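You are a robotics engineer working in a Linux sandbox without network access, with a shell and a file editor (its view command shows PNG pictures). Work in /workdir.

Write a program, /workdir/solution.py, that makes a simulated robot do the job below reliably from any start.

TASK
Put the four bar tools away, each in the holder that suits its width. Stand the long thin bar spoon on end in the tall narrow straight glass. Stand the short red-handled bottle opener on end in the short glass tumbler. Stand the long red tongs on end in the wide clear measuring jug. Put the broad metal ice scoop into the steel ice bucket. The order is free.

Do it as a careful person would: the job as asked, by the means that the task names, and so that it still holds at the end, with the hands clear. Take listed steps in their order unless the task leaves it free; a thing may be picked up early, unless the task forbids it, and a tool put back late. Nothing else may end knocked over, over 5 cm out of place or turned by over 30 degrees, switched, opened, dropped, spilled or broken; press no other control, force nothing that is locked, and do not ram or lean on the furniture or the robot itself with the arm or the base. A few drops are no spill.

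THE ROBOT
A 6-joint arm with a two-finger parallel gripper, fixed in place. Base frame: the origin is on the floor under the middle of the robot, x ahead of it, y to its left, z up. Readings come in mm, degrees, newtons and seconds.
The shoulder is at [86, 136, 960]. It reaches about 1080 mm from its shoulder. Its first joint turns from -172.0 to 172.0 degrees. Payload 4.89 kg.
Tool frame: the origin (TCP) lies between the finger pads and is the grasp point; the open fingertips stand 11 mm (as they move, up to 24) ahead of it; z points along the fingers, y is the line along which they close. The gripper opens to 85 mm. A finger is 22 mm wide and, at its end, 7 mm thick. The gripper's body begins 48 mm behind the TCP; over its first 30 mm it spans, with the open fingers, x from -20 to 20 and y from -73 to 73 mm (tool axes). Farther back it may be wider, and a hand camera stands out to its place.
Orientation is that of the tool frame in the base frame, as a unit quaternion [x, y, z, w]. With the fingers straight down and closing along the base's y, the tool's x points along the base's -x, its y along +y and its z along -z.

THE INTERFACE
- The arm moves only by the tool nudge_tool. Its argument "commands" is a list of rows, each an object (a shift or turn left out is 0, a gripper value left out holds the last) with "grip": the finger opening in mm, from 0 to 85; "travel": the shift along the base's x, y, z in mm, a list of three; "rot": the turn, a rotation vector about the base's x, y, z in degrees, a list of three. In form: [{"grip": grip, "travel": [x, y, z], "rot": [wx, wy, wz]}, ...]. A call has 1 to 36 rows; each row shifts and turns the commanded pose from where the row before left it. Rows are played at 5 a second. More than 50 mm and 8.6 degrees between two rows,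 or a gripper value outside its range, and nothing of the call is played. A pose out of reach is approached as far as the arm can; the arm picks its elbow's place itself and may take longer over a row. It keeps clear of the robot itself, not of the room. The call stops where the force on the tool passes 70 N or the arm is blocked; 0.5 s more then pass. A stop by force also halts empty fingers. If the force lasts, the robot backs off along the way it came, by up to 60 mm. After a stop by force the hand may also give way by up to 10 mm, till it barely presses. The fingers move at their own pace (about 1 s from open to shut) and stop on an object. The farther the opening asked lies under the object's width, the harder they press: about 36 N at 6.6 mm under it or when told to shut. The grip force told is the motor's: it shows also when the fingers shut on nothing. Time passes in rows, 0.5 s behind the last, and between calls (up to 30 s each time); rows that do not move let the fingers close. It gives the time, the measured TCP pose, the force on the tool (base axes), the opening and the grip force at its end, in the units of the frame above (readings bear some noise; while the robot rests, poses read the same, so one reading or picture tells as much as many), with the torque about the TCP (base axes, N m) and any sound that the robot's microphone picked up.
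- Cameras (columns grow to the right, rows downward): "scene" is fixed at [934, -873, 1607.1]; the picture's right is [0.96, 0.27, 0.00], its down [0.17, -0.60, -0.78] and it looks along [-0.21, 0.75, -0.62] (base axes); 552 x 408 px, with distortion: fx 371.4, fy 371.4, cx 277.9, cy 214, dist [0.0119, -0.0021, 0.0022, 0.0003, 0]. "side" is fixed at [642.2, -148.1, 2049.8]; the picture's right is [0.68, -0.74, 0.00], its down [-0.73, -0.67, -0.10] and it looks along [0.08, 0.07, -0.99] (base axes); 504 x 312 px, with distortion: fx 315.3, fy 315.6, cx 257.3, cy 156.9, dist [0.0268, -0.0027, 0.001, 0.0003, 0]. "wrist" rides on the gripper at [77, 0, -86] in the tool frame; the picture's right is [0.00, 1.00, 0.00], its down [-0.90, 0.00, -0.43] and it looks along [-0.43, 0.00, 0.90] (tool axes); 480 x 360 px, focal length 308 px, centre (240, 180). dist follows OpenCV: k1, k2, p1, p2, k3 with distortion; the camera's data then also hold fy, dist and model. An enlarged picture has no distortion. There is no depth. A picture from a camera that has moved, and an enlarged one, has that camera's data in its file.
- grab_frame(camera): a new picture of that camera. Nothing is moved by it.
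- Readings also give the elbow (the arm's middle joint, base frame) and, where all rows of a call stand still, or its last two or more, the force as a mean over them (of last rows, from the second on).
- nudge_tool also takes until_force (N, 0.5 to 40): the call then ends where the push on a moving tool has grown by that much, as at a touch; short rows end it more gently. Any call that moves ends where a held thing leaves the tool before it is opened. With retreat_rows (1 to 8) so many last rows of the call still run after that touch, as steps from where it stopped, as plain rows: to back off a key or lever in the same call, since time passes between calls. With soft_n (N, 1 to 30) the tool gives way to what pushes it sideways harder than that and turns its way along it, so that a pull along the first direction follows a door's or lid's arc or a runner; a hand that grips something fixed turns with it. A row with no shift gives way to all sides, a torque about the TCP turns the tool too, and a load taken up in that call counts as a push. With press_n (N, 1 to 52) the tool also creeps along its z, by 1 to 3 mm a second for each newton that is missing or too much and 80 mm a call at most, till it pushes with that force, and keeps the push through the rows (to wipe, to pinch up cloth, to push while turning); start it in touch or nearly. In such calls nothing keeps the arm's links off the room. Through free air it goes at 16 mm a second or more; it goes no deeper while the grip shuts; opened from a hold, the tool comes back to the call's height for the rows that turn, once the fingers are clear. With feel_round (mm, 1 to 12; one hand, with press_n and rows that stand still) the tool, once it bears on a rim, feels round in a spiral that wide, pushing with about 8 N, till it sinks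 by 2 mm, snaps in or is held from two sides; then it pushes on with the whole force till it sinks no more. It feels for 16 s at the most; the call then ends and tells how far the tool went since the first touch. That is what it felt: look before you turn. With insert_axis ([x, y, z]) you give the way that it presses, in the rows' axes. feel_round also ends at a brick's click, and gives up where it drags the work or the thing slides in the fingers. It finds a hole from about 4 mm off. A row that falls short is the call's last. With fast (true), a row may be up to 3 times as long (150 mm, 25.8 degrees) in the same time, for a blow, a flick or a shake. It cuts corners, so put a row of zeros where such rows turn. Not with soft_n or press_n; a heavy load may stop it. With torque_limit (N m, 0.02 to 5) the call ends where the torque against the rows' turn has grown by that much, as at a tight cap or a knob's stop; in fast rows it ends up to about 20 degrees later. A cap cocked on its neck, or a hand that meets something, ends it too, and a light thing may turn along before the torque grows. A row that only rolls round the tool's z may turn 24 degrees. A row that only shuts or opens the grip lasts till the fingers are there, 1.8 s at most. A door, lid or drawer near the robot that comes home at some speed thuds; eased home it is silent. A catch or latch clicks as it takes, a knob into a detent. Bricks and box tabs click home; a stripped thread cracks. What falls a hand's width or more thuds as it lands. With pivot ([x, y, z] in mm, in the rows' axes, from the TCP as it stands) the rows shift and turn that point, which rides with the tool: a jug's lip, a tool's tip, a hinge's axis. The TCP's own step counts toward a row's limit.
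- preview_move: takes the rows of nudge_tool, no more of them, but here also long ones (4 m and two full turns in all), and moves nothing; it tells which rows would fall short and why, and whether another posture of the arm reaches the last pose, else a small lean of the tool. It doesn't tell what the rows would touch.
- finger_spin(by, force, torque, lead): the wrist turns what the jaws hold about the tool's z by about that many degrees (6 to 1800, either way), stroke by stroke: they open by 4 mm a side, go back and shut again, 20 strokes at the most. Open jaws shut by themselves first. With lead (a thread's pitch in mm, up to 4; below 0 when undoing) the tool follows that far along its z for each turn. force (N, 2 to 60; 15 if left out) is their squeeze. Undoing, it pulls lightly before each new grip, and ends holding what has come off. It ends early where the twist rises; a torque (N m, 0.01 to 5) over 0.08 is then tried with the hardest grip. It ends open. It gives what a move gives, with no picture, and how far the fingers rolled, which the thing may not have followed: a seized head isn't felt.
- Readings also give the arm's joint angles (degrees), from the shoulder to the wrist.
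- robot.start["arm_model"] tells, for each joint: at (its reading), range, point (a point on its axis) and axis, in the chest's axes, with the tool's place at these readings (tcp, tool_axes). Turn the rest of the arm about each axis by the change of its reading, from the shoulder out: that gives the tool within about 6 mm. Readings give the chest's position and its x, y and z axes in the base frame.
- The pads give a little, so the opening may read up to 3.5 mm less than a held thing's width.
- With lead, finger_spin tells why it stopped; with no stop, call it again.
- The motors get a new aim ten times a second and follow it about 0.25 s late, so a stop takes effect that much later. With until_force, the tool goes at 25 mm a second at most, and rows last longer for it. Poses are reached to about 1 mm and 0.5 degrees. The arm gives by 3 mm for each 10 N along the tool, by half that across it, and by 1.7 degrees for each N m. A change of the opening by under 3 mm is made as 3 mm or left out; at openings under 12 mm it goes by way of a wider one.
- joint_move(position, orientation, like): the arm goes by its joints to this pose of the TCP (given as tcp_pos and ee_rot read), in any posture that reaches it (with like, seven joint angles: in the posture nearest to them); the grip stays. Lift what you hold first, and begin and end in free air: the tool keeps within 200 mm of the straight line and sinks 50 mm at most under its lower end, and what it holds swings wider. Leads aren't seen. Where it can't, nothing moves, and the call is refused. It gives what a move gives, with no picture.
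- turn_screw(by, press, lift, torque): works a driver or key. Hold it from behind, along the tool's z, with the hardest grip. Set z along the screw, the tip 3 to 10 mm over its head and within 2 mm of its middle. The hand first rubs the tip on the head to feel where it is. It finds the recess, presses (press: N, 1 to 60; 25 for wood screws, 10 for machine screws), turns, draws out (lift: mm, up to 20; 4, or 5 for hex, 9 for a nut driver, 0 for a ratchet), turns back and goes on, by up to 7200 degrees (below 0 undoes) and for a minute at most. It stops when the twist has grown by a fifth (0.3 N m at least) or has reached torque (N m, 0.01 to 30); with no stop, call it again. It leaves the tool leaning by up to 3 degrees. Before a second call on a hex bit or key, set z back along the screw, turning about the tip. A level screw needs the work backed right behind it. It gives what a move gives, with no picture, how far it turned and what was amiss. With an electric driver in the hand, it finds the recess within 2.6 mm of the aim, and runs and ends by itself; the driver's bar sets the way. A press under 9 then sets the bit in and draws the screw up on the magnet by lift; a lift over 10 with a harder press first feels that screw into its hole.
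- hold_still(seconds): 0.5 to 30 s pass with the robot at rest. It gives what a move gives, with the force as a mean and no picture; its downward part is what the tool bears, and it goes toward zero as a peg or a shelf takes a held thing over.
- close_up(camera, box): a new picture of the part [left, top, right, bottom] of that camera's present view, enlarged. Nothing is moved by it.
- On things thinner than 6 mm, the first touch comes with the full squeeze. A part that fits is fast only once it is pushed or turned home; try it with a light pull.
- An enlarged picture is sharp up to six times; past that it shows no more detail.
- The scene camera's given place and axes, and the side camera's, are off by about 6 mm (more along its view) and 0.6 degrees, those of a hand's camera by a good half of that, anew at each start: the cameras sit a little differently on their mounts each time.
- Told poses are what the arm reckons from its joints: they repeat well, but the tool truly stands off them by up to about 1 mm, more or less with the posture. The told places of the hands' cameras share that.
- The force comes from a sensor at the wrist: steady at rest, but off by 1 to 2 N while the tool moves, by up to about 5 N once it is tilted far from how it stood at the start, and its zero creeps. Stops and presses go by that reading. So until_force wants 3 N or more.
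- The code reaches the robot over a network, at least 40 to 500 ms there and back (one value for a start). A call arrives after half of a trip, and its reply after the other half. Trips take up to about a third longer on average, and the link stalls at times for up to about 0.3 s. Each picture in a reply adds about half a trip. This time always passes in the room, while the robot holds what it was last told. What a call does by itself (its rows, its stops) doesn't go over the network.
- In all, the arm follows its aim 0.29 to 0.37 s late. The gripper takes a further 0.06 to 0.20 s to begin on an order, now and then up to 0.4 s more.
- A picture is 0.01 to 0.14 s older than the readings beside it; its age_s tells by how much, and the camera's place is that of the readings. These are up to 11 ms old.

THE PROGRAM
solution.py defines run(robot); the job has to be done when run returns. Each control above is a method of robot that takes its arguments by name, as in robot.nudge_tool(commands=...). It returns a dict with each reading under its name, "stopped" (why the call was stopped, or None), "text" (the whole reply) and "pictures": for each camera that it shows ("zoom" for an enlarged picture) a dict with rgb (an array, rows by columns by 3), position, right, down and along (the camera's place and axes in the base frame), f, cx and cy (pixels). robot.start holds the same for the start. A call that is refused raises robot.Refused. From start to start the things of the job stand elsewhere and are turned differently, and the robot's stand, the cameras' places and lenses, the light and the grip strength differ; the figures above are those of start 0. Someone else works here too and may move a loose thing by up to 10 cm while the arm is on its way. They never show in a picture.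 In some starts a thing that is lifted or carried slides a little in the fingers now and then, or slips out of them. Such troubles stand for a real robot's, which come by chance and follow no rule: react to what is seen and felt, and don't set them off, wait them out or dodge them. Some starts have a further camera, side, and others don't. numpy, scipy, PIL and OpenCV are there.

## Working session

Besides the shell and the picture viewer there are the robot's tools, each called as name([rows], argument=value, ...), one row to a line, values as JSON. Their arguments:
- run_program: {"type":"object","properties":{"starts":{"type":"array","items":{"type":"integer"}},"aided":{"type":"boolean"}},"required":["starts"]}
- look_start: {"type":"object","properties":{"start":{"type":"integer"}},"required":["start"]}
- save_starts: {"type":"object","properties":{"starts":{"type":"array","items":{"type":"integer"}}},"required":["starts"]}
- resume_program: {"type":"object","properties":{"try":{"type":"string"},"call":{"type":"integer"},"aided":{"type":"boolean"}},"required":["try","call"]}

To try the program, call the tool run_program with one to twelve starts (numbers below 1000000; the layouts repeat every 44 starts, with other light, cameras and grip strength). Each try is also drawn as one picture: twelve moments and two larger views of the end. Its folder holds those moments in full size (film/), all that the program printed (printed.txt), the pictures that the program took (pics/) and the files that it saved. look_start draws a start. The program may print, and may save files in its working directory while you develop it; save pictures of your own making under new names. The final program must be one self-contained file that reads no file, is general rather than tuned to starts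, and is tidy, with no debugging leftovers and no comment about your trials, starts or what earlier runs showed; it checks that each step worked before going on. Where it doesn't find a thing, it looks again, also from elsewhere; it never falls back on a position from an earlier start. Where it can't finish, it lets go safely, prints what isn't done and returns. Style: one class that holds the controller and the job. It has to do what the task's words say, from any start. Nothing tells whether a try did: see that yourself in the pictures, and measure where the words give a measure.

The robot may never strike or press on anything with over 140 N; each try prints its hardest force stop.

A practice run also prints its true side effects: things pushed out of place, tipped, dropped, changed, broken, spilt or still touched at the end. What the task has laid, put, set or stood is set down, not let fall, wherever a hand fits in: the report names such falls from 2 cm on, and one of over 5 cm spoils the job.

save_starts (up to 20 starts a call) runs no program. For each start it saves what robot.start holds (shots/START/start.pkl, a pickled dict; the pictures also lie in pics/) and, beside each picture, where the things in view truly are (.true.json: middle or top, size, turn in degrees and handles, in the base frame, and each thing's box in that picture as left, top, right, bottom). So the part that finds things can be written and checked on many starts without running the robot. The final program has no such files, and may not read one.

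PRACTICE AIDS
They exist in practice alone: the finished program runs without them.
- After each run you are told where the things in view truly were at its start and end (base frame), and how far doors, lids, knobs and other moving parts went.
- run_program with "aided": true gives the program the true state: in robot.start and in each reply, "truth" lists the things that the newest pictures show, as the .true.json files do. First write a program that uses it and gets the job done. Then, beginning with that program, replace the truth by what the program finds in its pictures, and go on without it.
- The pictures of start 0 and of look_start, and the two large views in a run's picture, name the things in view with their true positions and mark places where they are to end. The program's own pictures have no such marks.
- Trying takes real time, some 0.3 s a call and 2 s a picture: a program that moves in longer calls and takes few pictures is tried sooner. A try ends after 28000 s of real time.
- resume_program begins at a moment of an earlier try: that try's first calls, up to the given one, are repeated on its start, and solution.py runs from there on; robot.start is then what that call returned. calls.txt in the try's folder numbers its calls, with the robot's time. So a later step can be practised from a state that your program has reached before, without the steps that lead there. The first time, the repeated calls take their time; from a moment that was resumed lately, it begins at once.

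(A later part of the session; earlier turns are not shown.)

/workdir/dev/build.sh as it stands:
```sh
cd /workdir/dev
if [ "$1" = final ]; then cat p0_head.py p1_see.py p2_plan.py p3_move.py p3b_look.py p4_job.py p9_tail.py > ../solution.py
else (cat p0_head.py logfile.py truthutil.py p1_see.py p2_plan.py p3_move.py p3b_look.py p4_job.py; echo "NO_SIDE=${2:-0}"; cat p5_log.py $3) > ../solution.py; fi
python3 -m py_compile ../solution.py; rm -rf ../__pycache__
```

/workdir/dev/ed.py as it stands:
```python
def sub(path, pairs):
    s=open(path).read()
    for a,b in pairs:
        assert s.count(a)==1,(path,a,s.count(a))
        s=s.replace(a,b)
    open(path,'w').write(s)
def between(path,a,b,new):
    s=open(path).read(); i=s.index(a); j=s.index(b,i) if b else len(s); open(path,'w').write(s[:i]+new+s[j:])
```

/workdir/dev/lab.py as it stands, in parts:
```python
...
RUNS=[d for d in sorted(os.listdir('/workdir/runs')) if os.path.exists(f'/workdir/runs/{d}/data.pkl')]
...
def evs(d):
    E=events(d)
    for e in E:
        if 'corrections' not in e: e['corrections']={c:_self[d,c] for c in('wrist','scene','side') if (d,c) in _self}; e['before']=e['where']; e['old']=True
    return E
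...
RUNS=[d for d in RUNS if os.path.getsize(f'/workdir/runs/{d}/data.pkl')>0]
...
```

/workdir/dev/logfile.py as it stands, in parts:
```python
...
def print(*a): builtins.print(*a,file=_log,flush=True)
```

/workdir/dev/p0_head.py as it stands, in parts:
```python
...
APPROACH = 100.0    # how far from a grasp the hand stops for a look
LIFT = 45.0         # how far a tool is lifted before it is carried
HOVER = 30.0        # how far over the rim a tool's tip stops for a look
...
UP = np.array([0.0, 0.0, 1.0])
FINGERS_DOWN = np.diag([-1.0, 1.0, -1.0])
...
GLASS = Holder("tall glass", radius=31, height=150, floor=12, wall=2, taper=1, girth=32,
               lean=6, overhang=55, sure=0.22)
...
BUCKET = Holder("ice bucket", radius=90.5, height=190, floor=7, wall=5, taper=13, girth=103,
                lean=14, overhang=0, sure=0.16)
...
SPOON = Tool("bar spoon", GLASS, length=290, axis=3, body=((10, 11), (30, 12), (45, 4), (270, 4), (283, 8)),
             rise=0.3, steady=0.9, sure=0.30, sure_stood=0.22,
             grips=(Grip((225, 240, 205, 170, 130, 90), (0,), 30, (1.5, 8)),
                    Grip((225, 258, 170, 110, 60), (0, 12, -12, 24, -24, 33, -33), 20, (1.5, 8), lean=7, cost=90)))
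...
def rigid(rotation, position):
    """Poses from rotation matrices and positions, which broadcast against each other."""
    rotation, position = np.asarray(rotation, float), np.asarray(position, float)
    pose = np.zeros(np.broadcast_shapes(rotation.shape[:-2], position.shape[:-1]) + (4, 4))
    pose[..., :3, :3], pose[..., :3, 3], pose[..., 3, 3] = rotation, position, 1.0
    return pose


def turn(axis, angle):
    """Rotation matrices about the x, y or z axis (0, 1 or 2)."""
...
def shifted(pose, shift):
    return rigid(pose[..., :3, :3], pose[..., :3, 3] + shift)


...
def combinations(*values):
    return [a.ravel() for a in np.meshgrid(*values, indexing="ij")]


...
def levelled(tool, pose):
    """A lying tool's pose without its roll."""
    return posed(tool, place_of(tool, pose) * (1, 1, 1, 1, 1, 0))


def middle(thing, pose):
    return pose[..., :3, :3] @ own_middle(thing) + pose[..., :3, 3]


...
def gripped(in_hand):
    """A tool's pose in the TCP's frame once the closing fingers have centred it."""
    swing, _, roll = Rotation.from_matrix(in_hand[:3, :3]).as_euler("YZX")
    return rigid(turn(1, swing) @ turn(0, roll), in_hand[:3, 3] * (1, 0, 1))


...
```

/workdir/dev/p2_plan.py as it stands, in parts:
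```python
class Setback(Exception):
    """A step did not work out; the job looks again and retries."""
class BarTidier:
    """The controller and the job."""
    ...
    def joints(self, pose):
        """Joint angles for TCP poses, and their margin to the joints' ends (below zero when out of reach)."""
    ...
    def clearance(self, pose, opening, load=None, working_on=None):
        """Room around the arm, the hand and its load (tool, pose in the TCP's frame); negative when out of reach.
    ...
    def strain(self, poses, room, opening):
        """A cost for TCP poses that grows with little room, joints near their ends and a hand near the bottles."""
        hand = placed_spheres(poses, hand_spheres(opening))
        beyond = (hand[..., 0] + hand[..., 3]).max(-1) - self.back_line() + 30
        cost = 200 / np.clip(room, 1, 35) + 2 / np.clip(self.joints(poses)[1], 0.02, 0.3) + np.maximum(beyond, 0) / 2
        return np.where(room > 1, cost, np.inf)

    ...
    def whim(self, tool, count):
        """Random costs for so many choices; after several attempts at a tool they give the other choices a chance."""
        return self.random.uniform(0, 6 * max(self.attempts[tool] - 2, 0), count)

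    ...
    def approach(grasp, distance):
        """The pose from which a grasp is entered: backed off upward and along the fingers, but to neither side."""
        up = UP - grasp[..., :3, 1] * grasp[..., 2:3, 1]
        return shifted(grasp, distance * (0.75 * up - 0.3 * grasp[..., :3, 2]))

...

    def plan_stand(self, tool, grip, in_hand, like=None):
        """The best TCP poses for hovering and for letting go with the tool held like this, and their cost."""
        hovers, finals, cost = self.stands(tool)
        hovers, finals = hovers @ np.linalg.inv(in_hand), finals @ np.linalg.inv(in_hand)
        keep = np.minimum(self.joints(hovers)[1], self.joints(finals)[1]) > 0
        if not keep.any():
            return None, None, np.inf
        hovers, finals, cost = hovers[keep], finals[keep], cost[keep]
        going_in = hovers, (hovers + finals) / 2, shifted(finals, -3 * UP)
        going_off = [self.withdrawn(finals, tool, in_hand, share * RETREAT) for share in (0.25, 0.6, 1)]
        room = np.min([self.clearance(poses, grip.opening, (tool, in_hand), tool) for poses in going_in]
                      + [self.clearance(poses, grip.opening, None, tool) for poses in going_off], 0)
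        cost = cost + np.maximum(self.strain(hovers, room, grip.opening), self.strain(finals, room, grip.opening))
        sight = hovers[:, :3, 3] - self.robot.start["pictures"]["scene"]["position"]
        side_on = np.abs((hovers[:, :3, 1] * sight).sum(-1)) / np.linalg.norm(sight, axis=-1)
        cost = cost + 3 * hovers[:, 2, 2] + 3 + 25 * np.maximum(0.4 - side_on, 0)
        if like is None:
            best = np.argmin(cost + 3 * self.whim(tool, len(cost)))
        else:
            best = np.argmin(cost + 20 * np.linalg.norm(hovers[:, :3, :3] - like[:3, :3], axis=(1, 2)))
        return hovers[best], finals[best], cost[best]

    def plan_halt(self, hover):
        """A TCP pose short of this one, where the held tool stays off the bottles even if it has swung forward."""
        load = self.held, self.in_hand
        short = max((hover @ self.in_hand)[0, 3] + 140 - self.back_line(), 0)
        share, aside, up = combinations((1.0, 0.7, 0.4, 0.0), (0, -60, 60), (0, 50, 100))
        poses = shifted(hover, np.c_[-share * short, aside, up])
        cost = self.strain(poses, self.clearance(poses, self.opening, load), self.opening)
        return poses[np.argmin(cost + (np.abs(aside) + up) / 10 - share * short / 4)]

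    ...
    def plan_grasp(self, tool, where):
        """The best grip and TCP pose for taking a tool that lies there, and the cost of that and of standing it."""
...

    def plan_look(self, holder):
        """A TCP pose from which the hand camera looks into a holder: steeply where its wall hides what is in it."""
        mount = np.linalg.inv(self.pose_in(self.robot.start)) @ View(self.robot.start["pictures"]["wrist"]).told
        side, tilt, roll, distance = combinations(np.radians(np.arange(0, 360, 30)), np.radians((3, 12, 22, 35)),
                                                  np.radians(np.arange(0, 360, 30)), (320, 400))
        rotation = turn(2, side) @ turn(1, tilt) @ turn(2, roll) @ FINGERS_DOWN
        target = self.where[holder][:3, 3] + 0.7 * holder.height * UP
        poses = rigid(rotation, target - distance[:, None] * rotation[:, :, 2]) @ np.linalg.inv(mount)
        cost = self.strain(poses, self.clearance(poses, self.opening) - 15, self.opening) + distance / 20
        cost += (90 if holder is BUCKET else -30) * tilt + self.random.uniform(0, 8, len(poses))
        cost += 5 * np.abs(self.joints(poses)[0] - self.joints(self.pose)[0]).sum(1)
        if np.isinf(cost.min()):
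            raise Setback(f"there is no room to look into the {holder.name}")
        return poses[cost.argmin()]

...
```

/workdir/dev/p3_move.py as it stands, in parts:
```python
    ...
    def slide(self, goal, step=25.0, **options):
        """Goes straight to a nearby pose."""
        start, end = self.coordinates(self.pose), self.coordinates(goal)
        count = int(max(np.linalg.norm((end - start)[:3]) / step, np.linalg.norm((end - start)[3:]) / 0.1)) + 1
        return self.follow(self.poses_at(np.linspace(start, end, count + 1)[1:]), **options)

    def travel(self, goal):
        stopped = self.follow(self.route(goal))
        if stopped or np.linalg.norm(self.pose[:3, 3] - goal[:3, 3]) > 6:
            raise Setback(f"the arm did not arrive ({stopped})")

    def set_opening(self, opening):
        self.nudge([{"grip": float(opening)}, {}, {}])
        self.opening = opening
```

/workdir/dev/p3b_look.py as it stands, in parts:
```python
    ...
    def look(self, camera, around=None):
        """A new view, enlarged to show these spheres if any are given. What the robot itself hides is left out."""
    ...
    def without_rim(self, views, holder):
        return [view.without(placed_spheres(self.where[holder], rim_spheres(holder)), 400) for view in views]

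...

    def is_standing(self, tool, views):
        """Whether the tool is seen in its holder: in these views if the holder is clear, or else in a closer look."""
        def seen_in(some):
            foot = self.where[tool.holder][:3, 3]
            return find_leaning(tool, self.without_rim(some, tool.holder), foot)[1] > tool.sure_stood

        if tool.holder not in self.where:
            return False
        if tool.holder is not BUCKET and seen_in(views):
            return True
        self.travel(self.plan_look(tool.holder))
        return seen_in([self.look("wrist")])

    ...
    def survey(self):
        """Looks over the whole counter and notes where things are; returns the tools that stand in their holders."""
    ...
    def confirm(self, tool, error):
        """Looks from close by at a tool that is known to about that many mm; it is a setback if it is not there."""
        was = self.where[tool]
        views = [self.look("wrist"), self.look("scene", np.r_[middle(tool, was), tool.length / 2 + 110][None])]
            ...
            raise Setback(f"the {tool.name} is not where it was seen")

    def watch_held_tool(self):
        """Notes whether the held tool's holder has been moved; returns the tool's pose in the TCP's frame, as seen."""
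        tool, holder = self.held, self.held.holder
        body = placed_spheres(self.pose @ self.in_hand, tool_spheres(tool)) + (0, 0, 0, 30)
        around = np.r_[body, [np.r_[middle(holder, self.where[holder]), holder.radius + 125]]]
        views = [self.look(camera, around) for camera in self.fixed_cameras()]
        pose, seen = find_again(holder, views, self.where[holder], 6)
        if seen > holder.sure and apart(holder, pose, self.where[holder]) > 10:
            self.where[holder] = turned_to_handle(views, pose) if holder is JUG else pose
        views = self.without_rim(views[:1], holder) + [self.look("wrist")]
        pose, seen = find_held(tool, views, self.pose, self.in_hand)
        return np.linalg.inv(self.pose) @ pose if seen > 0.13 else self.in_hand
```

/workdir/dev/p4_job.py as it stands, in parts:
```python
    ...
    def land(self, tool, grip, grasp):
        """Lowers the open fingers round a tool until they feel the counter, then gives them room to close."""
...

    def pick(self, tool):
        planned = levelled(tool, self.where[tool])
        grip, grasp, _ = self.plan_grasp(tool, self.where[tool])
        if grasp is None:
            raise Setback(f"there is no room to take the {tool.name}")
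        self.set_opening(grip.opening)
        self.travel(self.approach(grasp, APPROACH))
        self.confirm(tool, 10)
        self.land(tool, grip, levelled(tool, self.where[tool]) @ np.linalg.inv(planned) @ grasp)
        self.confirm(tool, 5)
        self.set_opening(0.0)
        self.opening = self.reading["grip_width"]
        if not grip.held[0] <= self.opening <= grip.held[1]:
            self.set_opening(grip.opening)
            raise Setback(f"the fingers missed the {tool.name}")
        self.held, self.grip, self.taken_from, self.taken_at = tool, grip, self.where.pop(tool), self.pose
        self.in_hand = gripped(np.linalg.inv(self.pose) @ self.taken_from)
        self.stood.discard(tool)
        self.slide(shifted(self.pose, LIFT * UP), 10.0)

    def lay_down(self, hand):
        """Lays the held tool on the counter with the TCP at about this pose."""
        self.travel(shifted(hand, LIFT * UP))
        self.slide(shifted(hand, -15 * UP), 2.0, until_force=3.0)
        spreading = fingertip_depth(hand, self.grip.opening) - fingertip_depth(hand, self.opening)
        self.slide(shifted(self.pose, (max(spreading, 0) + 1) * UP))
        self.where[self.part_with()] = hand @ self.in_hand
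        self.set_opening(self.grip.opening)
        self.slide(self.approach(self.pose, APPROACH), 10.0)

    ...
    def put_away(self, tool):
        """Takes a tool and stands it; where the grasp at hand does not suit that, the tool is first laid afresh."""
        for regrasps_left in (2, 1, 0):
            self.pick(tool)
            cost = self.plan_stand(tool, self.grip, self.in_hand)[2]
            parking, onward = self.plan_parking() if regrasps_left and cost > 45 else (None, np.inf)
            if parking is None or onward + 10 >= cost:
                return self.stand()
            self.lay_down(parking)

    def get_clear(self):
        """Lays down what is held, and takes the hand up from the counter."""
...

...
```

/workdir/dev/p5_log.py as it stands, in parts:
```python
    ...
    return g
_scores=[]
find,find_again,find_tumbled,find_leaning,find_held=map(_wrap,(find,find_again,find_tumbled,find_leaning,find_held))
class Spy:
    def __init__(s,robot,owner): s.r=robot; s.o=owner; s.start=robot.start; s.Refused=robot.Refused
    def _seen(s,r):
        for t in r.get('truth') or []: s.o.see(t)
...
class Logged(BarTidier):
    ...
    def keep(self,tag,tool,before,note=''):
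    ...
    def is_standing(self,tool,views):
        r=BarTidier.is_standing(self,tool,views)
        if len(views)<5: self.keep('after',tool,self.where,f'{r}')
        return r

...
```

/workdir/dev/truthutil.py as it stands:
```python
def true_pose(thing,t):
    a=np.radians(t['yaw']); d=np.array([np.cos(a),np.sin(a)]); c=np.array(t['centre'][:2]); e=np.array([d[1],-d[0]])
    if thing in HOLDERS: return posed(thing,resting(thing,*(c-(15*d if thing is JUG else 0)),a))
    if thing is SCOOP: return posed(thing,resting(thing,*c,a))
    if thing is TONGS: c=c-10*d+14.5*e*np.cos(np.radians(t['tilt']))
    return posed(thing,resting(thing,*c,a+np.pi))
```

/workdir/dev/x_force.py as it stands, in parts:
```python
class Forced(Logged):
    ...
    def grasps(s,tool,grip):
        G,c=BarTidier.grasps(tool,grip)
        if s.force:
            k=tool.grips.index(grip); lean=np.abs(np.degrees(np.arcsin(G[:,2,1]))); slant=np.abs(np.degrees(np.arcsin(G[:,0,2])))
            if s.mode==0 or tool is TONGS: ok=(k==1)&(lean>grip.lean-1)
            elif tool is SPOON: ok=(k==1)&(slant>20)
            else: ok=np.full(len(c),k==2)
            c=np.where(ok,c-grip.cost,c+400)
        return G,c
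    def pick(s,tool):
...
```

```bash
cd /workdir/dev; cat lab.py; cat two.sh; sed -n 118,138p ../runs/025_start210/log.txt; cat > s_touch.py <<'E'
from lab import *
for d in [r for r in RUNS if r[:3]>='011' and r[:3] not in('019','020','021')]:
    E=list(evs(d))
    for a,b in zip(E,E[1:]):
        if a['tag']=='held' and b['tag']=='after' and a['tool']=='bar spoon':
            P=a['shots'][-1]['pose']; tip=(P@a['in_hand'])[:3,3]
            print(d, round(tip[2]-862,1), b['truth']['bar spoon']['centre'][2])
E
python3 s_touch.py
```

```text
from common import *
import os,time
exec(open('/workdir/dev/p0_head.py').read()+open('/workdir/dev/p1_see.py').read()+open('/workdir/dev/p2_plan.py').read()+open('/workdir/dev/truthutil.py').read())
RUNS=[d for d in sorted(os.listdir('/workdir/runs')) if os.path.exists(f'/workdir/runs/{d}/data.pkl')]
NAME={t.name:t for t in TOOLS+HOLDERS}
def draw(view,outline,pose,im,s=1,col=(0,255,0)):
    L=np.linalg.inv(view.pose)@pose; c=carried(L,outline[:,:3]); t=outline[:,3:6]@L[:3,:3].T; n=np.cross(t,c)
    p=c+n*(outline[:,6]/np.sqrt(np.maximum((n*n).sum(1)-outline[:,6]**2,1)))[:,None]
    u,v=view.pixels(*p.T)
    for a,b,o in zip(u,v,outline):
        cv2.circle(im,(int(((a+.5)*s-.5)*8),int(((b+.5)*s-.5)*8)),8,col if o[7] else ((255,255,0) if o[8]>0 else (0,128,255)),-1,cv2.LINE_AA,3)
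    return u,v
def crop(view,outline,pose,size=300,extra=None):
    im=view.rgb.astype(np.uint8); u,v=draw(view,outline,pose,im.copy())
    c=np.array([(u.min()+u.max())/2,(v.min()+v.max())/2]); h=max(np.ptp(u),np.ptp(v))*.6+4; s=size/2/h
    S=int(np.ceil(s)); big=cv2.resize(im,None,fx=S,fy=S,interpolation=cv2.INTER_CUBIC)
    M=np.array([[s/S,0,size/2-(c[0]+.5)*s],[0,s/S,size/2-(c[1]+.5)*s]]); out=cv2.warpAffine(big,M,(size,size))
    for o,P,col in [(outline,pose,(0,255,0))]+(extra or []):
        u,v=draw(view,o,P,im.copy())
        for a,b,r in zip(u,v,o): cv2.circle(out,(int((size/2+(a-c[0])*s)*8),int((size/2+(b-c[1])*s)*8)),8,col if r[7] else ((255,255,0) if r[8:].max()>0 else (0,128,255)),-1,cv2.LINE_AA,3)
    return out
def corr(p): return rigid(Rotation.from_rotvec(np.radians(p[...,3:])).as_matrix(),p[...,:3])
class _R: pass
_r=_R(); _r.start=load(0)[0]; BOT=BarTidier(_r)
def mkview(s,c=np.eye(4),base=None):
    v=View(dec(s),c); v.camera=s['camera']; hand=placed_spheres(s['pose'],hand_spheres(s['opening']))
    return v.without(hand[:12] if s['camera']=='wrist' else np.r_[hand,BOT.arm_spheres(BOT.joints(s['pose'])[0])])
_self={**pickle.load(open('/workdir/dev/self0.pkl','rb')),**pickle.load(open('/workdir/dev/self1.pkl','rb'))}
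def evs(d):
    E=events(d)
    for e in E:
        if 'corrections' not in e: e['corrections']={c:_self[d,c] for c in('wrist','scene','side') if (d,c) in _self}; e['before']=e['where']; e['old']=True
    return E
def views(e,cams=('wrist','scene')): return [mkview(s,e['corrections'][s['camera']]) for s in e['shots'] if s['camera'] in cams]
RUNS=[d for d in RUNS if os.path.getsize(f'/workdir/runs/{d}/data.pkl')>0]
def offs(t,a,P):
    L=np.linalg.inv(P)@a; g=carried(L,np.array([[t.grips[0].places[0],0,0]]))[0]-[t.grips[0].places[0],0,0]; return f'{g[0]:.0f},{g[1]:.0f}'
export OMP_NUM_THREADS=1; f=$1; shift; (python3 $f 0 "$@" > /tmp/a0.txt 2>&1 &  python3 $f 1 "$@" > /tmp/a1.txt 2>&1; wait); cat /tmp/a0.txt /tmp/a1.txt
# 380 landed spoon shift 1 err 2 | find_again(spoon) 0.35
  384.5 3r  p[ 639. -405.  875.] F[0.3, -0.1, 2.1] g4.0 
  386.5 5r  p[ 638. -404.  919.] F[-0.2, -0.3, -0.4] g4.0 
== bar spoon u 225.0 a 0.0 U lean -0.0 family 0 w 4.0
  392.5 24r  p[ 722. -385. 1251.] F[0.9, 2.1, -0.8] g4.0 
# 392 held spoon tip shift [-5.  0.  2.] holder 0 true c [142.  -2.   1.] h [185.  -2.  -0.] | find_again(glass) 0.55 find_held(spoon) 0.30
  397.2 6r  p[ 864. -385. 1248.] F[1.1, 2.6, -0.4] g4.0 
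# 397 held spoon tip shift [-2.  0. 17.] holder 0 true c [140.  -1.   8.] h [183.  -2.   3.] | find_again(glass) 0.52 find_held(spoon) 0.30
  401.2 3r  p[ 864. -385. 1247.] F[1.4, 2.3, -1.0] g4.0 
# 401 held spoon tip shift [-6.  0. 17.] holder 0 true c [137.  -1.  16.] h [180.  -1.   8.] | find_again(glass) 0.52 find_held(spoon) 0.32
  405.3 3r  p[ 861. -385. 1245.] F[1.0, 2.4, -1.0] g4.0 
# 405 held spoon tip shift [-4.  0. 14.] holder 0 true c [137.  -1.  23.] h [179.  -2.  13.] | find_again(glass) 0.50 find_held(spoon) 0.30
  408.7 1r  p[ 860. -386. 1246.] F[0.6, 2.2, -0.4] g4.0 
  415.9 31r 4.0 p[ 859. -385. 1090.] F[1.1, 2.1, -0.1] g4.0 
  419.1 22r 3.0 p[ 859. -385. 1077.] F[0.7, 2.5, 0.5] g4.0 stopped in row 12: the force on the tool
# 419 held spoon tip shift [-1.  0.  5.] holder 0 true c [136.  -2.  25.] h [178.  -2.  14.] | find_again(glass) 0.50 find_held(spoon) 0.35
  423.4 3r  p[ 859. -385. 1077.] F[0.6, 2.7, -0.1] g30.0 
  426.5 11r  p[ 759. -384. 1096.] F[1.2, 2.4, -0.3] g30.0 
# 426 after spoon True | find_leaning(spoon) 0.27
  430.4 3r  p[ 759. -384. 1096.] F[1.5, 2.3, -0.2] g85.2 
  435.9 21r  p[ 463.  242. 1341.] F[0.0, -1.0, 0.4] g85.2 
011_start12 1.0 1000.0
012_start14 5.0 1000.0
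012_start16 0.0 1000.0
012_start19 3.9 999.0
012_start20 -0.4 1000.0
012_start21 3.8 999.0
012_start7 1.1 1000.0
012_start8 0.6 1007.0
013_start0 1.8 1000.0
013_start17 4.6 999.0
013_start21 0.5 999.0
013_start25 -1.3 1001.0
013_start5 2.3 1000.0
014_start22 2.0 1000.0
014_start23 4.6 1000.0
014_start24 2.9 1000.0
014_start26 -3.1 999.0
014_start27 -0.4 999.0
014_start28 2.7 1000.0
014_start29 3.7 1007.0
014_start30 -0.6 1000.0
015_start31 -0.8 999.0
015_start32 3.5 999.0
015_start34 5.9 1000.0
015_start36 1.4 999.0
018_start165 7.6 1000.0
018_start23 1.6 1000.0
018_start37 5.1 999.0
018_start38 1.3 1000.0
018_start39 0.4 999.0
018_start40 2.1 999.0
018_start41 2.8 999.0
018_start42 3.0 999.0
025_start210 -0.1 994.0
```

```bash
cd /workdir/dev; cat > /tmp/e1.py <<'E'
from ed import *
sub('p2_plan.py',[
('''        sight = hovers[:, :3, 3] - self.robot.start["pictures"]["scene"]["position"]
        side_on = np.abs((hovers[:, :3, 1] * sight).sum(-1)) / np.linalg.norm(sight, axis=-1)
        cost = cost + 3 * hovers[:, 2, 2] + 3 + 25 * np.maximum(0.4 - side_on, 0)
''','''        cost = cost + 3 * hovers[:, 2, 2] + 3 + 25 * np.maximum(0.4 - self.side_on(hovers), 0)
'''),
('''    def plan_stand(self, tool, grip, in_hand, like=None):
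''','''    def side_on(self, poses):
        """For TCP poses, how squarely the scene camera sees the plane in which a held tool can swing, from 0 to 1."""
        sight = poses[:, :3, 3] - self.robot.start["pictures"]["scene"]["position"]
        return np.abs((poses[:, :3, 1] * sight).sum(-1)) / np.linalg.norm(sight, axis=-1)

    def joint_way(self, poses, other):
        """By how much the joints turn in all between TCP poses and another one."""
        return np.abs(self.joints(poses)[0] - self.joints(other)[0]).sum(1)

    def plan_stand(self, tool, grip, in_hand, like=None):
'''),
('''        """A TCP pose short of this one, where the held tool stays off the bottles even if it has swung forward."""
''','''        """A TCP pose short of this one, where a swing of the held tool is well seen and does not reach the bottles."""
'''),
('''        share, aside, up = combinations((1.0, 0.7, 0.4, 0.0), (0, -60, 60), (0, 50, 100))
        poses = shifted(hover, np.c_[-share * short, aside, up])
        cost = self.strain(poses, self.clearance(poses, self.opening, load), self.opening)
''','''        share, aside, up, yaw = combinations((1.0, 0.7, 0.4, 0.0), (0, -60, 60), (0, 50, 100),
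                                             np.radians((0, -25, 25, -50, 50)))
        poses = rigid(turn(2, yaw) @ hover[:3, :3], hover[:3, 3] + np.c_[-share * short, aside, up])
        cost = self.strain(poses, self.clearance(poses, self.opening, load), self.opening)
        cost += 80 * np.maximum(0.55 - self.side_on(poses), 0) + 4 * self.joint_way(poses, hover)
'''),
('''    def plan_look(self, holder):
        """A TCP pose from which the hand camera looks into a holder: steeply where its wall hides what is in it."""
''','''    def plan_upright_grasp(self, tool, grip, lift):
        """The best TCP pose for taking a tool that stands, and the pose from which it is entered."""
        roll, flip = combinations(np.radians(np.arange(0, 360, 15)), (0, np.pi))
        hands = self.where[tool] @ rigid(turn(0, roll) @ FINGERS_DOWN @ turn(2, flip), (grip.places[0], 0, 0))
        way = np.array([shifted(hands, -APPROACH * hands[:, :3, 2]), hands, shifted(hands, lift * UP)])
        cost = self.strain(hands, self.clearance(way, grip.opening, None, tool).min(0), grip.opening)
        if np.isinf(cost.min()):
            raise Setback(f"there is no room to take the {tool.name}")
        return way[1::-1, np.argmin(cost + self.whim(tool, len(cost)))]

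    def plan_look(self, holder, earlier=()):
        """A TCP pose from which the hand camera looks into a holder, across the ways that the earlier views look.

        It looks steeply where the holder's wall hides what is in it.
        """
'''),
('''        cost += 5 * np.abs(self.joints(poses)[0] - self.joints(self.pose)[0]).sum(1)
''','''        cost += 5 * self.joint_way(poses, self.pose)
        for view in earlier:
            cost += 60 * np.abs(np.cos(side - np.arctan2(view.pose[1, 2], view.pose[0, 2]))) - 60 * tilt
'''),
])
sub('p3b_look.py',[
('''        views = self.without_rim(views[:1], holder) + [self.look("wrist")]
''','''        views = self.without_rim(views, holder) + ([] if tool is SPOON else [self.look("wrist")])
'''),
('''    def is_standing(self, tool, views):
''','''    def is_spoon_inside(self):
        """Whether the spoon is seen in its glass, from two sides. If it leans against the outside, notes where."""
        views = []
        for _ in range(2):
            self.travel(self.plan_look(GLASS, views))
            views.append(self.look("wrist"))
        views, foot = self.without_rim(views, GLASS), self.where[GLASS][:3, 3]
        inside = find_leaning(SPOON, views, foot)[1]
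        pose, outside = find_spoon_outside(views, foot)
        if outside > max(inside + 0.03, SPOON.sure):
            self.where[SPOON] = pose
        return inside > SPOON.sure_stood and SPOON not in self.where

    def is_standing(self, tool, views):
'''),
('''        if tool.holder is not BUCKET and seen_in(views):
''','''        if tool is SPOON:
            return self.is_spoon_inside()
        if tool.holder is not BUCKET and seen_in(views):
'''),
])
between('p4_job.py','    def pick(self, tool):','    def lay_down','''    def take(self, tool, grip, lift):
        """Shuts the fingers on a tool and lifts it that far."""
        self.set_opening(0.0)
        self.opening = self.reading["grip_width"]
        if not grip.held[0] <= self.opening <= grip.held[1]:
            self.set_opening(grip.opening)
            raise Setback(f"the fingers missed the {tool.name}")
        self.held, self.grip, self.taken_from, self.taken_at = tool, grip, self.where.pop(tool), self.pose
        self.in_hand = gripped(np.linalg.inv(self.pose) @ self.taken_from)
        self.stood.discard(tool)
        self.slide(shifted(self.pose, lift * UP), 10.0)

    def pick(self, tool):
        """Takes a tool that lies on the counter."""
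        planned = levelled(tool, self.where[tool])
        grip, grasp, _ = self.plan_grasp(tool, self.where[tool])
        if grasp is None:
            raise Setback(f"there is no room to take the {tool.name}")
        self.set_opening(grip.opening)
        self.travel(self.approach(grasp, APPROACH))
        self.confirm(tool, 10)
        self.land(tool, grip, levelled(tool, self.where[tool]) @ np.linalg.inv(planned) @ grasp)
        self.confirm(tool, 5)
        self.take(tool, grip, LIFT)

    def pick_upright(self, tool):
        """Takes a tool that leans against the outside of its holder."""
        grip, lift = tool.grips[0], tool.holder.height + HOVER
        grasp, entry = self.plan_upright_grasp(tool, grip, lift)
        self.set_opening(grip.opening)
        self.travel(entry)
        if self.slide(grasp, 5.0, until_force=4.0):
            raise Setback(f"the fingers met something before the {tool.name}")
        self.take(tool, grip, lift)

''')
sub('p4_job.py',[('''            self.pick(tool)
''','''            if self.where[tool][2, 0] > 0.7:
                self.pick_upright(tool)
            else:
                self.pick(tool)
''')])
sub('p5_log.py',[('''_scores=[]
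''','''_scores=[]
_fso=find_spoon_outside
def find_spoon_outside(*a):
    r=_fso(*a); _scores.append(f"outside {r[1]:.2f} at {middle(SPOON,r[0]).round()}"); return r
'''),("if len(views)<5: self.keep('after',tool,self.where,f'{r}')","if len(views)<5 or tool is SPOON: self.keep('after',tool,self.where,f'{r} true {self.last.get(tool.name,{}).get(\"centre\")}')")])
E
PYTHONPATH=. python3 /tmp/e1.py
cat > x_out.py <<'E'

class Outsider(Logged):
    first=True
    def stands(self,tool):
        a,b,c=BarTidier.stands(self,tool)
        if not self.first or not self.held: return a,b,c
        if not hasattr(self,'off'):
            r=np.random.default_rng(int(self.where[GLASS][1,3]+2000)); self.off=r.uniform(54,66); self.tw=r.uniform(-2.2,2.2)
        d=b[:,:3,0]*[1,1,0]; d/=np.linalg.norm(d,axis=1,keepdims=True)
        return shifted(a,-self.off*d),shifted(b,-self.off*d-8*UP),c+40*(1-d@[np.cos(self.tw),np.sin(self.tw),0])
    def tip_in_holder(self,tool,pose):
        return (self.first and self.held is not None and pose[2,0]>.9) or (self.first and pose[2,0]>.9) or BarTidier.tip_in_holder(self,tool,pose)
    def let_go(self):
        BarTidier.let_go(self); self.first=False
    def run(self):
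        for k in range(7):
            try:
                self.get_clear(); done=self.survey()
                if SPOON in done or SPOON not in self.where: return
                self.attempts[SPOON]+=1; self.put_away(SPOON); return
            except Setback as e: print('Setback',e)
def run(robot):
    Outsider(robot).run()
E
sh build.sh dev 1 x_out.py; echo ok
```

```text
ok
```

run_program(starts=[210,2,5,12], aided=true)

```text
start 210: the program ran to its end; ended at 661 s after 292 calls; force stops 0; side effects: none; picture: runs/026_start210/film.png
truly, at the start (base frame, mm): bar spoon middle [622.0, -343.0, 854.0], turned 74.0 degrees; tall glass middle [906.0, -388.0, 925.0], turned 15.0 degrees; bottle opener middle [475.0, 41.0, 862.0], turned -105.0 degrees; tumbler middle [722.0, -116.0, 896.0], turned 98.0 degrees; tongs middle [648.0, 128.0, 865.0], turned 77.0 degrees; measuring jug middle [871.0, 50.0, 922.0], turned 175.0 degrees; ice scoop middle [707.0, 463.0, 871.0], turned -84.0 degrees; ice bucket middle [890.0, 451.0, 945.0], turned 83.0 degrees
truly, at the end (base frame, mm): bar spoon middle [907.0, -503.0, 852.0], turned 110.0 degrees; tall glass middle [906.0, -388.0, 925.0], turned 15.0 degrees; bottle opener middle [475.0, 41.0, 862.0], turned -105.0 degrees; tumbler middle [722.0, -116.0, 896.0], turned 98.0 degrees; tongs middle [648.0, 128.0, 865.0], turned 77.0 degrees; measuring jug middle [871.0, 50.0, 922.0], turned 175.0 degrees; ice scoop middle [707.0, 463.0, 871.0], turned -84.0 degrees; ice bucket middle [890.0, 451.0, 945.0], turned 83.0 degrees; lime cordial pump middle [1069.0, -300.0, 1040.0], slid to -0.0 (shut 0.0, open 18.0); sponge middle [690.0, -620.0, 866.0]; sugar syrup pump middle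 [1069.0, -150.0, 1040.0], slid to -0.0 (shut 0.0, open 18.0); lime cordial jar middle [1090.0, -300.0, 932.0], turned -90.0 degrees
truly, parts that move: ice bucket handle turns from 93 (shut) to -93 (open) degrees: 93 at the start, 93 to 93 on the way, 93 at the end; sugar syrup pump slides from 0 (shut) to 18 (open) mm: -0 at the start, -0 to -0 on the way, -0 at the end; bar power switch turns from 0 (shut) to 90 (open) degrees: 90 at the start, 90 to 90 on the way, 90 at the end; lime cordial pump slides from 0 (shut) to 18 (open) mm: -0 at the start, -0 to -0 on the way, -0 at the end

start 2: the program ran to its end; ended at 235 s after 115 calls; force stops 0; side effects: none; picture: runs/026_start2/film.png
truly, at the start (base frame, mm): bar spoon middle [574.0, -350.0, 854.0], turned -144.0 degrees; tall glass middle [823.0, -313.0, 925.0], turned 90.0 degrees; bottle opener middle [551.0, -35.0, 862.0], turned -35.0 degrees; tumbler middle [922.0, -319.0, 896.0], turned -177.0 degrees; tongs middle [429.0, 265.0, 865.0], turned -60.0 degrees; measuring jug middle [807.0, -50.0, 922.0], turned 138.0 degrees; ice scoop middle [602.0, 324.0, 871.0], turned -85.0 degrees; ice bucket middle [783.0, 393.0, 945.0], turned -1.0 degrees
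truly, at the end (base frame, mm): bar spoon middle [795.0, -312.0, 1007.0], turned -5.0 degrees; tall glass middle [823.0, -313.0, 925.0], turned 90.0 degrees; bottle opener middle [551.0, -35.0, 862.0], turned -35.0 degrees; tumbler middle [922.0, -319.0, 896.0], turned -177.0 degrees; tongs middle [429.0, 265.0, 865.0], turned -60.0 degrees; measuring jug middle [807.0, -50.0, 922.0], turned 138.0 degrees; ice scoop middle [602.0, 324.0, 871.0], turned -85.0 degrees; ice bucket middle [783.0, 393.0, 945.0], turned -1.0 degrees; lime cordial pump middle [1069.0, -350.0, 1040.0], slid to -0.0 (shut 0.0, open 18.0); sponge middle [690.0, -670.0, 866.0]; sugar syrup pump middle [1069.0, -200.0, 1040.0], slid to -0.0 (shut 0.0, open 18.0)
truly, parts that move: ice bucket handle turns from 93 (shut) to -93 (open) degrees: 93 at the start, 93 to 93 on the way, 93 at the end; lime cordial pump slides from 0 (shut) to 18 (open) mm: -0 at the start, -0 to -0 on the way, -0 at the end; sugar syrup pump slides from 0 (shut) to 18 (open) mm: -0 at the start, -0 to -0 on the way, -0 at the end; bar power switch turns from 0 (shut) to 90 (open) degrees: 90 at the start, 90 to 90 on the way, 90 at the end; gantry curacao push bar slides from 0 (shut) to 12 (open) mm: -0 at the start, -0 to -0 on the way, -0 at the end

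start 5: the program ran to its end; ended at 412 s after 190 calls; force stops 0; side effects: none; picture: runs/026_start5/film.png
truly, at the start (base frame, mm): bar spoon middle [508.0, -473.0, 854.0], turned -143.0 degrees; tall glass middle [728.0, -493.0, 925.0], turned 59.0 degrees; bottle opener middle [484.0, -252.0, 862.0], turned 132.0 degrees; tumbler middle [897.0, -441.0, 896.0], turned -19.0 degrees; tongs middle [721.0, -252.0, 865.0], turned -179.0 degrees; measuring jug middle [742.0, -115.0, 922.0], turned 8.0 degrees; ice scoop middle [527.0, 32.0, 871.0], turned 111.0 degrees; ice bucket middle [944.0, 104.0, 945.0], turned -142.0 degrees
truly, at the end (base frame, mm): bar spoon middle [751.0, -505.0, 1000.0], turned 151.0 degrees; tall glass middle [728.0, -493.0, 925.0], turned 59.0 degrees; bottle opener middle [484.0, -252.0, 862.0], turned 132.0 degrees; tumbler middle [897.0, -441.0, 896.0], turned -19.0 degrees; tongs middle [721.0, -252.0, 865.0], turned -179.0 degrees; measuring jug middle [742.0, -115.0, 922.0], turned 8.0 degrees; ice scoop middle [527.0, 32.0, 871.0], turned 111.0 degrees; ice bucket middle [944.0, 104.0, 945.0], turned -142.0 degrees
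truly, parts that move: ice bucket handle turns from 93 (shut) to -93 (open) degrees: 93 at the start, 93 to 93 on the way, 93 at the end; lime cordial pump slides from 0 (shut) to 18 (open) mm: -0 at the start, -0 to -0 on the way, -0 at the end; sugar syrup pump slides from 0 (shut) to 18 (open) mm: -0 at the start, -0 to -0 on the way, -0 at the end

start 12: the program ran to its end; ended at 185 s after 94 calls; force stops 0; side effects: none; picture: runs/026_start12/film.png
truly, at the start (base frame, mm): bar spoon middle [681.0, -370.0, 854.0], turned 132.0 degrees; tall glass middle [1013.0, -422.0, 925.0], turned 94.0 degrees; bottle opener middle [529.0, -187.0, 862.0], turned 173.0 degrees; tumbler middle [959.0, -293.0, 896.0], turned -144.0 degrees; tongs middle [600.0, -38.0, 865.0], turned 141.0 degrees; measuring jug middle [846.0, -34.0, 922.0], turned -17.0 degrees; ice scoop middle [572.0, 321.0, 871.0], turned -120.0 degrees; ice bucket middle [968.0, 317.0, 945.0], turned 10.0 degrees
truly, at the end (base frame, mm): bar spoon middle [977.0, -424.0, 991.0], turned -177.0 degrees; tall glass middle [1013.0, -422.0, 925.0], turned 94.0 degrees; bottle opener middle [529.0, -187.0, 862.0], turned 173.0 degrees; tumbler middle [959.0, -293.0, 896.0], turned -144.0 degrees; tongs middle [600.0, -38.0, 865.0], turned 141.0 degrees; measuring jug middle [846.0, -34.0, 922.0], turned -17.0 degrees; ice scoop middle [572.0, 321.0, 871.0], turned -120.0 degrees; ice bucket middle [968.0, 317.0, 945.0], turned 10.0 degrees; lime cordial pump middle [1169.0, -350.0, 1040.0], slid to -0.0 (shut 0.0, open 18.0); sugar syrup pump middle [1169.0, -200.0, 1040.0], slid to -0.0 (shut 0.0, open 18.0); lime cordial jar middle [1190.0, -350.0, 932.0],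 turned -90.0 degrees; sugar syrup jar middle [1190.0, -200.0, 932.0], turned -90.0 degrees
truly, parts that move: ice bucket handle turns from 93 (shut) to -93 (open) degrees: 93 at the start, 93 to 93 on the way, 93 at the end; lime cordial pump slides from 0 (shut) to 18 (open) mm: -0 at the start, -0 to -0 on the way, -0 at the end; sugar syrup pump slides from 0 (shut) to 18 (open) mm: -0 at the start, -0 to -0 on the way, -0 at the end
```

```bash
cd /workdir/runs; for s in 210 2 5 12; do echo "=== $s"; grep -v '^  [0-9]' 026_start$s/log.txt | cut -c1-260; done
```

```text
=== 210
# 51 survey None glass:3 mbler:3 g jug:2 ucket:2 pener:1 scoop:4 tongs:4 spoon:1 mem297 cpu28 | find(glass) 0.44 find(mbler) 0.45 find(g jug) 0.47 find(ucket) 0.34 find(pener) 0.60 find(scoop) 0.40 find(tongs) 0.64 find(spoon) 0.42 find(glass) 0.45 find(mbler)
# 84 pre spoon shift 2 err 2 | find_again(spoon) 0.32
# 94 landed spoon shift 1 err 1 | find_again(spoon) 0.34
Setback the bar spoon slipped out of the fingers
# 158 survey None glass:3 mbler:3 g jug:2 ucket:3 pener:1 scoop:3 tongs:4 spoon:3 mem297 cpu47 | find_again(glass) 0.43 find_again(mbler) 0.52 find_again(g jug) 0.50 find_again(ucket) 0.35 find(tongs) 0.67 find(scoop) 0.42 find(pener) 0.63 find(spoon) 0.44 fin
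# 179 pre spoon shift 1 err 4 | find_again(spoon) 0.32
# 189 landed spoon shift 2 err 2 | find_again(spoon) 0.34
== bar spoon u 224.0 a -0.0 U lean -0.0 family 0 w 4.0
# 200 held spoon tip shift [-1.  0. 17.] holder 0 true c [144.  -2.   2.] h [187.  -1.   1.] | find_again(glass) 0.50 find_held(spoon) 0.33
# 203 held spoon tip shift [-0.  0.  0.] holder 0 true c [143.  -2.   1.] h [187.  -2.   0.] | find_again(glass) 0.48 find_held(spoon) 0.28
# 217 held spoon tip shift [0. 0. 1.] holder 0 true c [143.  -2.   1.] h [187.  -1.   1.] | find_again(glass) 0.50 find_held(spoon) 0.33
  MOVED bar spoon [  33. -146. -128.] to [895.0, -507.0, 866.0] yaw 147.0->104.0 tilt 52
  MOVED bar spoon [  7.   3. -14.] to [902.0, -504.0, 852.0] yaw 104.0->109.0 tilt 177
# 234 after spoon False true [902.0, -504.0, 852.0] | find_leaning(spoon) 0.12 outside 0.19 at [ 920. -418.  991.]
Setback the bar spoon is not seen in the tall glass
# 311 after spoon False true [902.0, -504.0, 852.0] | find_again(glass) 0.43 find_again(mbler) 0.50 find_again(g jug) 0.50 find_again(ucket) 0.35 find(tongs) 0.67 find(scoop) 0.42 find(pener) 0.61 find_leaning(spoon) 0.17 outside 0.15 at [ 874. -374.  989.]
# 311 survey None glass:3 mbler:3 g jug:2 ucket:2 pener:1 scoop:3 tongs:4 spoon:4 mem297 cpu70 | find(spoon) 0.47 find_tumbled(spoon) 0.49
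# 327 pre spoon shift 2 err 4 | find_again(spoon) 0.47
# 337 landed spoon shift 2 err 3 | find_again(spoon) 0.41
  MOVED bar spoon [3. 1. 0.] to [907.0, -503.0, 852.0] yaw 109.0->110.0 tilt 177
Setback the fingers missed the bar spoon
# 420 after spoon False true [907.0, -503.0, 852.0] | find_again(glass) 0.41 find_again(mbler) 0.52 find_again(g jug) 0.49 find_again(ucket) 0.34 find(tongs) 0.67 find(scoop) 0.41 find(pener) 0.63 find_leaning(spoon) 0.14 outside 0.16 at [ 873. -380.  993.]
# 420 survey None glass:3 mbler:2 g jug:2 ucket:2 pener:1 scoop:4 tongs:4 spoon:2 mem297 cpu90 | find(spoon) 0.47 find_tumbled(spoon) 0.49
Setback there is no room to take the bar spoon
# 502 after spoon False true [907.0, -503.0, 852.0] | find_again(glass) 0.42 find_again(mbler) 0.51 find_again(g jug) 0.49 find_again(ucket) 0.35 find(tongs) 0.66 find(scoop) 0.42 find(pener) 0.61 find_leaning(spoon) 0.11 outside 0.17 at [ 873. -386.  995.]
# 502 survey None glass:3 mbler:3 g jug:2 ucket:2 pener:1 scoop:3 tongs:4 spoon:3 mem297 cpu110 | find(spoon) 0.48 find_tumbled(spoon) 0.49
Setback there is no room to take the bar spoon
# 581 after spoon False true [907.0, -503.0, 852.0] | find_again(glass) 0.42 find_again(mbler) 0.52 find_again(g jug) 0.51 find_again(ucket) 0.34 find(tongs) 0.67 find(scoop) 0.41 find(pener) 0.62 find_leaning(spoon) 0.15 outside 0.20 at [ 900. -420.  999.]
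# 581 survey None glass:3 mbler:3 g jug:2 ucket:2 pener:1 scoop:3 tongs:4 spoon:3 mem297 cpu128 | find(spoon) 0.47 find_tumbled(spoon) 0.49
Setback there is no room to take the bar spoon
# 660 after spoon False true [907.0, -503.0, 852.0] | find_again(glass) 0.42 find_again(mbler) 0.50 find_again(g jug) 0.50 find_again(ucket) 0.34 find(tongs) 0.66 find(scoop) 0.43 find(pener) 0.62 find_leaning(spoon) 0.13 outside 0.17 at [ 873. -385.  992.]
# 660 survey None glass:3 mbler:3 g jug:2 ucket:3 pener:1 scoop:3 tongs:4 spoon:3 mem297 cpu145 | find(spoon) 0.45 find_tumbled(spoon) 0.47
Setback there is no room to take the bar spoon
=== 2
# 37 survey None glass:1 mbler:1 g jug:2 ucket:2 pener:2 scoop:5 tongs:2 spoon:2 mem305 cpu28 | find(glass) 0.34 find(mbler) 0.30 find(g jug) 0.33 find(ucket) 0.30 find(pener) 0.53 find(scoop) 0.40 find(tongs) 0.50 find(spoon) 0.33 find(glass) 0.40 find(mbler)
# 70 pre spoon shift 2 err 3 | find_again(spoon) 0.37
# 79 landed spoon shift 1 err 2 | find_again(spoon) 0.35
== bar spoon u 224.0 a 0.0 U lean -0.0 family 0 w 3.9
# 87 held spoon tip shift [ 3. -0. 11.] holder 0 true c [146.  -1.  -1.] h [189.  -1.  -1.] | find_again(glass) 0.39 find_held(spoon) 0.24
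# 89 held spoon tip shift [-0.  0. -0.] holder 0 true c [146.  -1.  -2.] h [189.  -1.  -1.] | find_again(glass) 0.38 find_held(spoon) 0.28
# 101 held spoon tip shift [ 0. -0. -1.] holder 0 true c [146.  -2.  -2.] h [189.  -2.  -2.] | find_again(glass) 0.46 find_held(spoon) 0.31
  MOVED bar spoon [11.  0. -2.] to [788.0, -314.0, 992.0] yaw 178.0->177.0 tilt 80
# 115 after spoon False true [788.0, -314.0, 992.0] | find_leaning(spoon) 0.17 outside 0.21 at [ 789. -296.  990.]
Setback the bar spoon is not seen in the tall glass
# 179 after spoon False true [788.0, -314.0, 992.0] | find_again(glass) 0.36 find_again(mbler) 0.29 find_again(g jug) 0.39 find_again(ucket) 0.33 find(tongs) 0.51 find(scoop) 0.42 find(pener) 0.64 find_leaning(spoon) 0.19 outside 0.30 at [ 786. -316.  990.]
# 179 survey None glass:1 mbler:1 g jug:2 ucket:2 pener:2 scoop:7 tongs:2 spoon:303[z140 p-78 r0 tilt80] mem305 cpu52 | find(spoon) 0.24 find_tumbled(spoon) 0.27
  MOVED bar spoon [-3. -3.  1.] to [785.0, -317.0, 993.0] yaw 177.0->-177.0 tilt 79
# 206 held spoon tip shift [ 0. -0.  1.] holder 0 true c [147.  -1.   1.] h [190.  -0.   1.] | find_again(glass) 0.43 find_held(spoon) 0.30
# 209 held spoon tip shift [-0. -0.  0.] holder 0 true c [147.  -1.   1.] h [190.  -1.   2.] | find_again(glass) 0.42 find_held(spoon) 0.32
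# 220 held spoon tip shift [-0.  0. -0.] holder 0 true c [146.  -1.   1.] h [190.  -1.   0.] | find_again(glass) 0.40 find_held(spoon) 0.28
  MOVED bar spoon [-10.   0.  -1.] to [795.0, -313.0, 1007.0] yaw -4.0->-1.0 tilt 101
# 234 after spoon True true [795.0, -312.0, 1007.0] | find_leaning(spoon) 0.28 outside 0.21 at [ 789. -321.  993.]
=== 5
# 47 survey None glass:1 mbler:1 g jug:1 ucket:2 pener:1 scoop:5 tongs:3 spoon:2 mem314 cpu29 | find(glass) 0.37 find(mbler) 0.34 find(g jug) 0.32 find(ucket) 0.25 find(pener) 0.51 find(scoop) 0.32 find(tongs) 0.49 find(spoon) 0.40 find(glass) 0.52 find(mbler)
# 81 pre spoon shift 5 err 3 | find_again(spoon) 0.41
  MOVED bar spoon [ 16. -50.   0.] to [524.0, -523.0, 854.0] yaw -143.0->-134.0 tilt 0
# 91 landed spoon shift 68 err 5 | find_again(spoon) 0.41
Setback the bar spoon is not where it was seen
# 146 survey None glass:1 mbler:1 g jug:1 ucket:1 pener:1 scoop:5 tongs:4 spoon:3 mem314 cpu44 | find_again(glass) 0.53 find_again(mbler) 0.50 find_again(g jug) 0.42 find_again(ucket) 0.32 find(tongs) 0.63 find(scoop) 0.42 find(pener) 0.65 find(spoon) 0.45
# 163 pre spoon shift 4 err 4 | find_again(spoon) 0.47
# 173 landed spoon shift 0 err 5 | find_again(spoon) 0.39
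== bar spoon u 225.0 a 0.0 U lean 0.0 family 0 w 4.1
# 183 held spoon tip shift [-0.  0. -5.] holder 0 true c [144.   0.  -1.] h [188.   1.  -2.] | find_again(glass) 0.49 find_held(spoon) 0.33
# 196 held spoon tip shift [ 1. -0.  5.] holder 0 true c [145.   0.   4.] h [188.   0.   3.] | find_again(glass) 0.52 find_held(spoon) 0.19
  MOVED bar spoon [11. -6. -3.] to [698.0, -474.0, 991.0] yaw 149.0->151.0 tilt 78
# 212 after spoon False true [698.0, -474.0, 991.0] | find_leaning(spoon) 0.23 outside 0.33 at [ 698. -471.  990.]
Setback the bar spoon is not seen in the tall glass
# 285 survey None glass:1 mbler:1 g jug:1 ucket:1 pener:1 scoop:4 tongs:3 spoon:- mem314 cpu61 | find_again(glass) 0.48 find_again(mbler) 0.49 find_again(g jug) 0.44 find_again(ucket) 0.33 find(tongs) 0.64 find(scoop) 0.43 find(pener) 0.63
Setback the arm did not arrive (None)
# 352 after spoon False true [698.0, -474.0, 991.0] | find_again(glass) 0.48 find_again(mbler) 0.48 find_again(g jug) 0.46 find_again(ucket) 0.33 find(tongs) 0.64 find(scoop) 0.43 find(pener) 0.62 find_leaning(spoon) 0.23 outside 0.35 at [ 696. -474.  988.]
# 352 survey None glass:1 mbler:1 g jug:1 ucket:1 pener:1 scoop:5 tongs:3 spoon:300[z138 p-78 r-0 tilt78] mem314 cpu80 | find(spoon) 0.24 find_tumbled(spoon) 0.28
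# 381 held spoon tip shift [-1. -0. -1.] holder 0 true c [147.   0.  -1.] h [192.   1.  -2.] | find_again(glass) 0.47 find_held(spoon) 0.24
# 383 held spoon tip shift [-0.  0.  0.] holder 0 true c [148.   1.  -0.] h [191.   1.  -2.] | find_again(glass) 0.46 find_held(spoon) 0.26
# 396 held spoon tip shift [-1. -0. -0.] holder 0 true c [147.   0.  -1.] h [191.   1.  -1.] | find_again(glass) 0.45 find_held(spoon) 0.23
  MOVED bar spoon [10. -5. -8.] to [751.0, -505.0, 1000.0] yaw 150.0->151.0 tilt 70
# 412 after spoon True true [751.0, -505.0, 1000.0] | find_leaning(spoon) 0.33 outside 0.25 at [ 762. -506.  995.]
=== 12
# 40 survey None glass:2 mbler:1 g jug:1 ucket:2 pener:1 scoop:7 tongs:3 spoon:2 mem315 cpu29 | find(glass) 0.42 find(mbler) 0.44 find(g jug) 0.48 find(ucket) 0.35 find(pener) 0.59 find(scoop) 0.44 find(tongs) 0.66 find(spoon) 0.52 find(glass) 0.45 find(mbler)
# 74 pre spoon shift 2 err 3 | find_again(spoon) 0.50
# 82 landed spoon shift 1 err 3 | find_again(spoon) 0.43
== bar spoon u 225.0 a -0.0 U lean 0.0 family 0 w 3.8
# 92 held spoon tip shift [ 0.  0. -3.] holder 0 true c [146.  -0.  -1.] h [189.  -0.  -0.] | find_again(glass) 0.36 find_held(spoon) 0.27
# 94 held spoon tip shift [1. 0. 2.] holder 0 true c [146.   0.   2.] h [191.   0.   2.] | find_again(glass) 0.35 find_held(spoon) 0.34
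# 107 held spoon tip shift [-0.  0. -1.] holder 0 true c [146.   0.   2.] h [190.   0.   2.] | find_again(glass) 0.40 find_held(spoon) 0.37
  MOVED bar spoon [16.  0. -3.] to [977.0, -424.0, 991.0] yaw -177.0->-177.0 tilt 78
# 121 after spoon False true [977.0, -424.0, 991.0] | find_leaning(spoon) 0.16 outside 0.29 at [ 976. -423.  987.]
Setback the bar spoon is not seen in the tall glass
# 185 after spoon False true [977.0, -424.0, 991.0] | find_again(glass) 0.37 find_again(mbler) 0.47 find_again(g jug) 0.53 find_again(ucket) 0.39 find(tongs) 0.68 find(scoop) 0.45 find(pener) 0.64 find_leaning(spoon) 0.17 outside 0.30 at [ 976. -422.  991.]
# 185 survey None glass:2 mbler:1 g jug:2 ucket:2 pener:1 scoop:7 tongs:4 spoon:- mem315 cpu53 | find(spoon) 0.29 find_tumbled(spoon) 0.28
```

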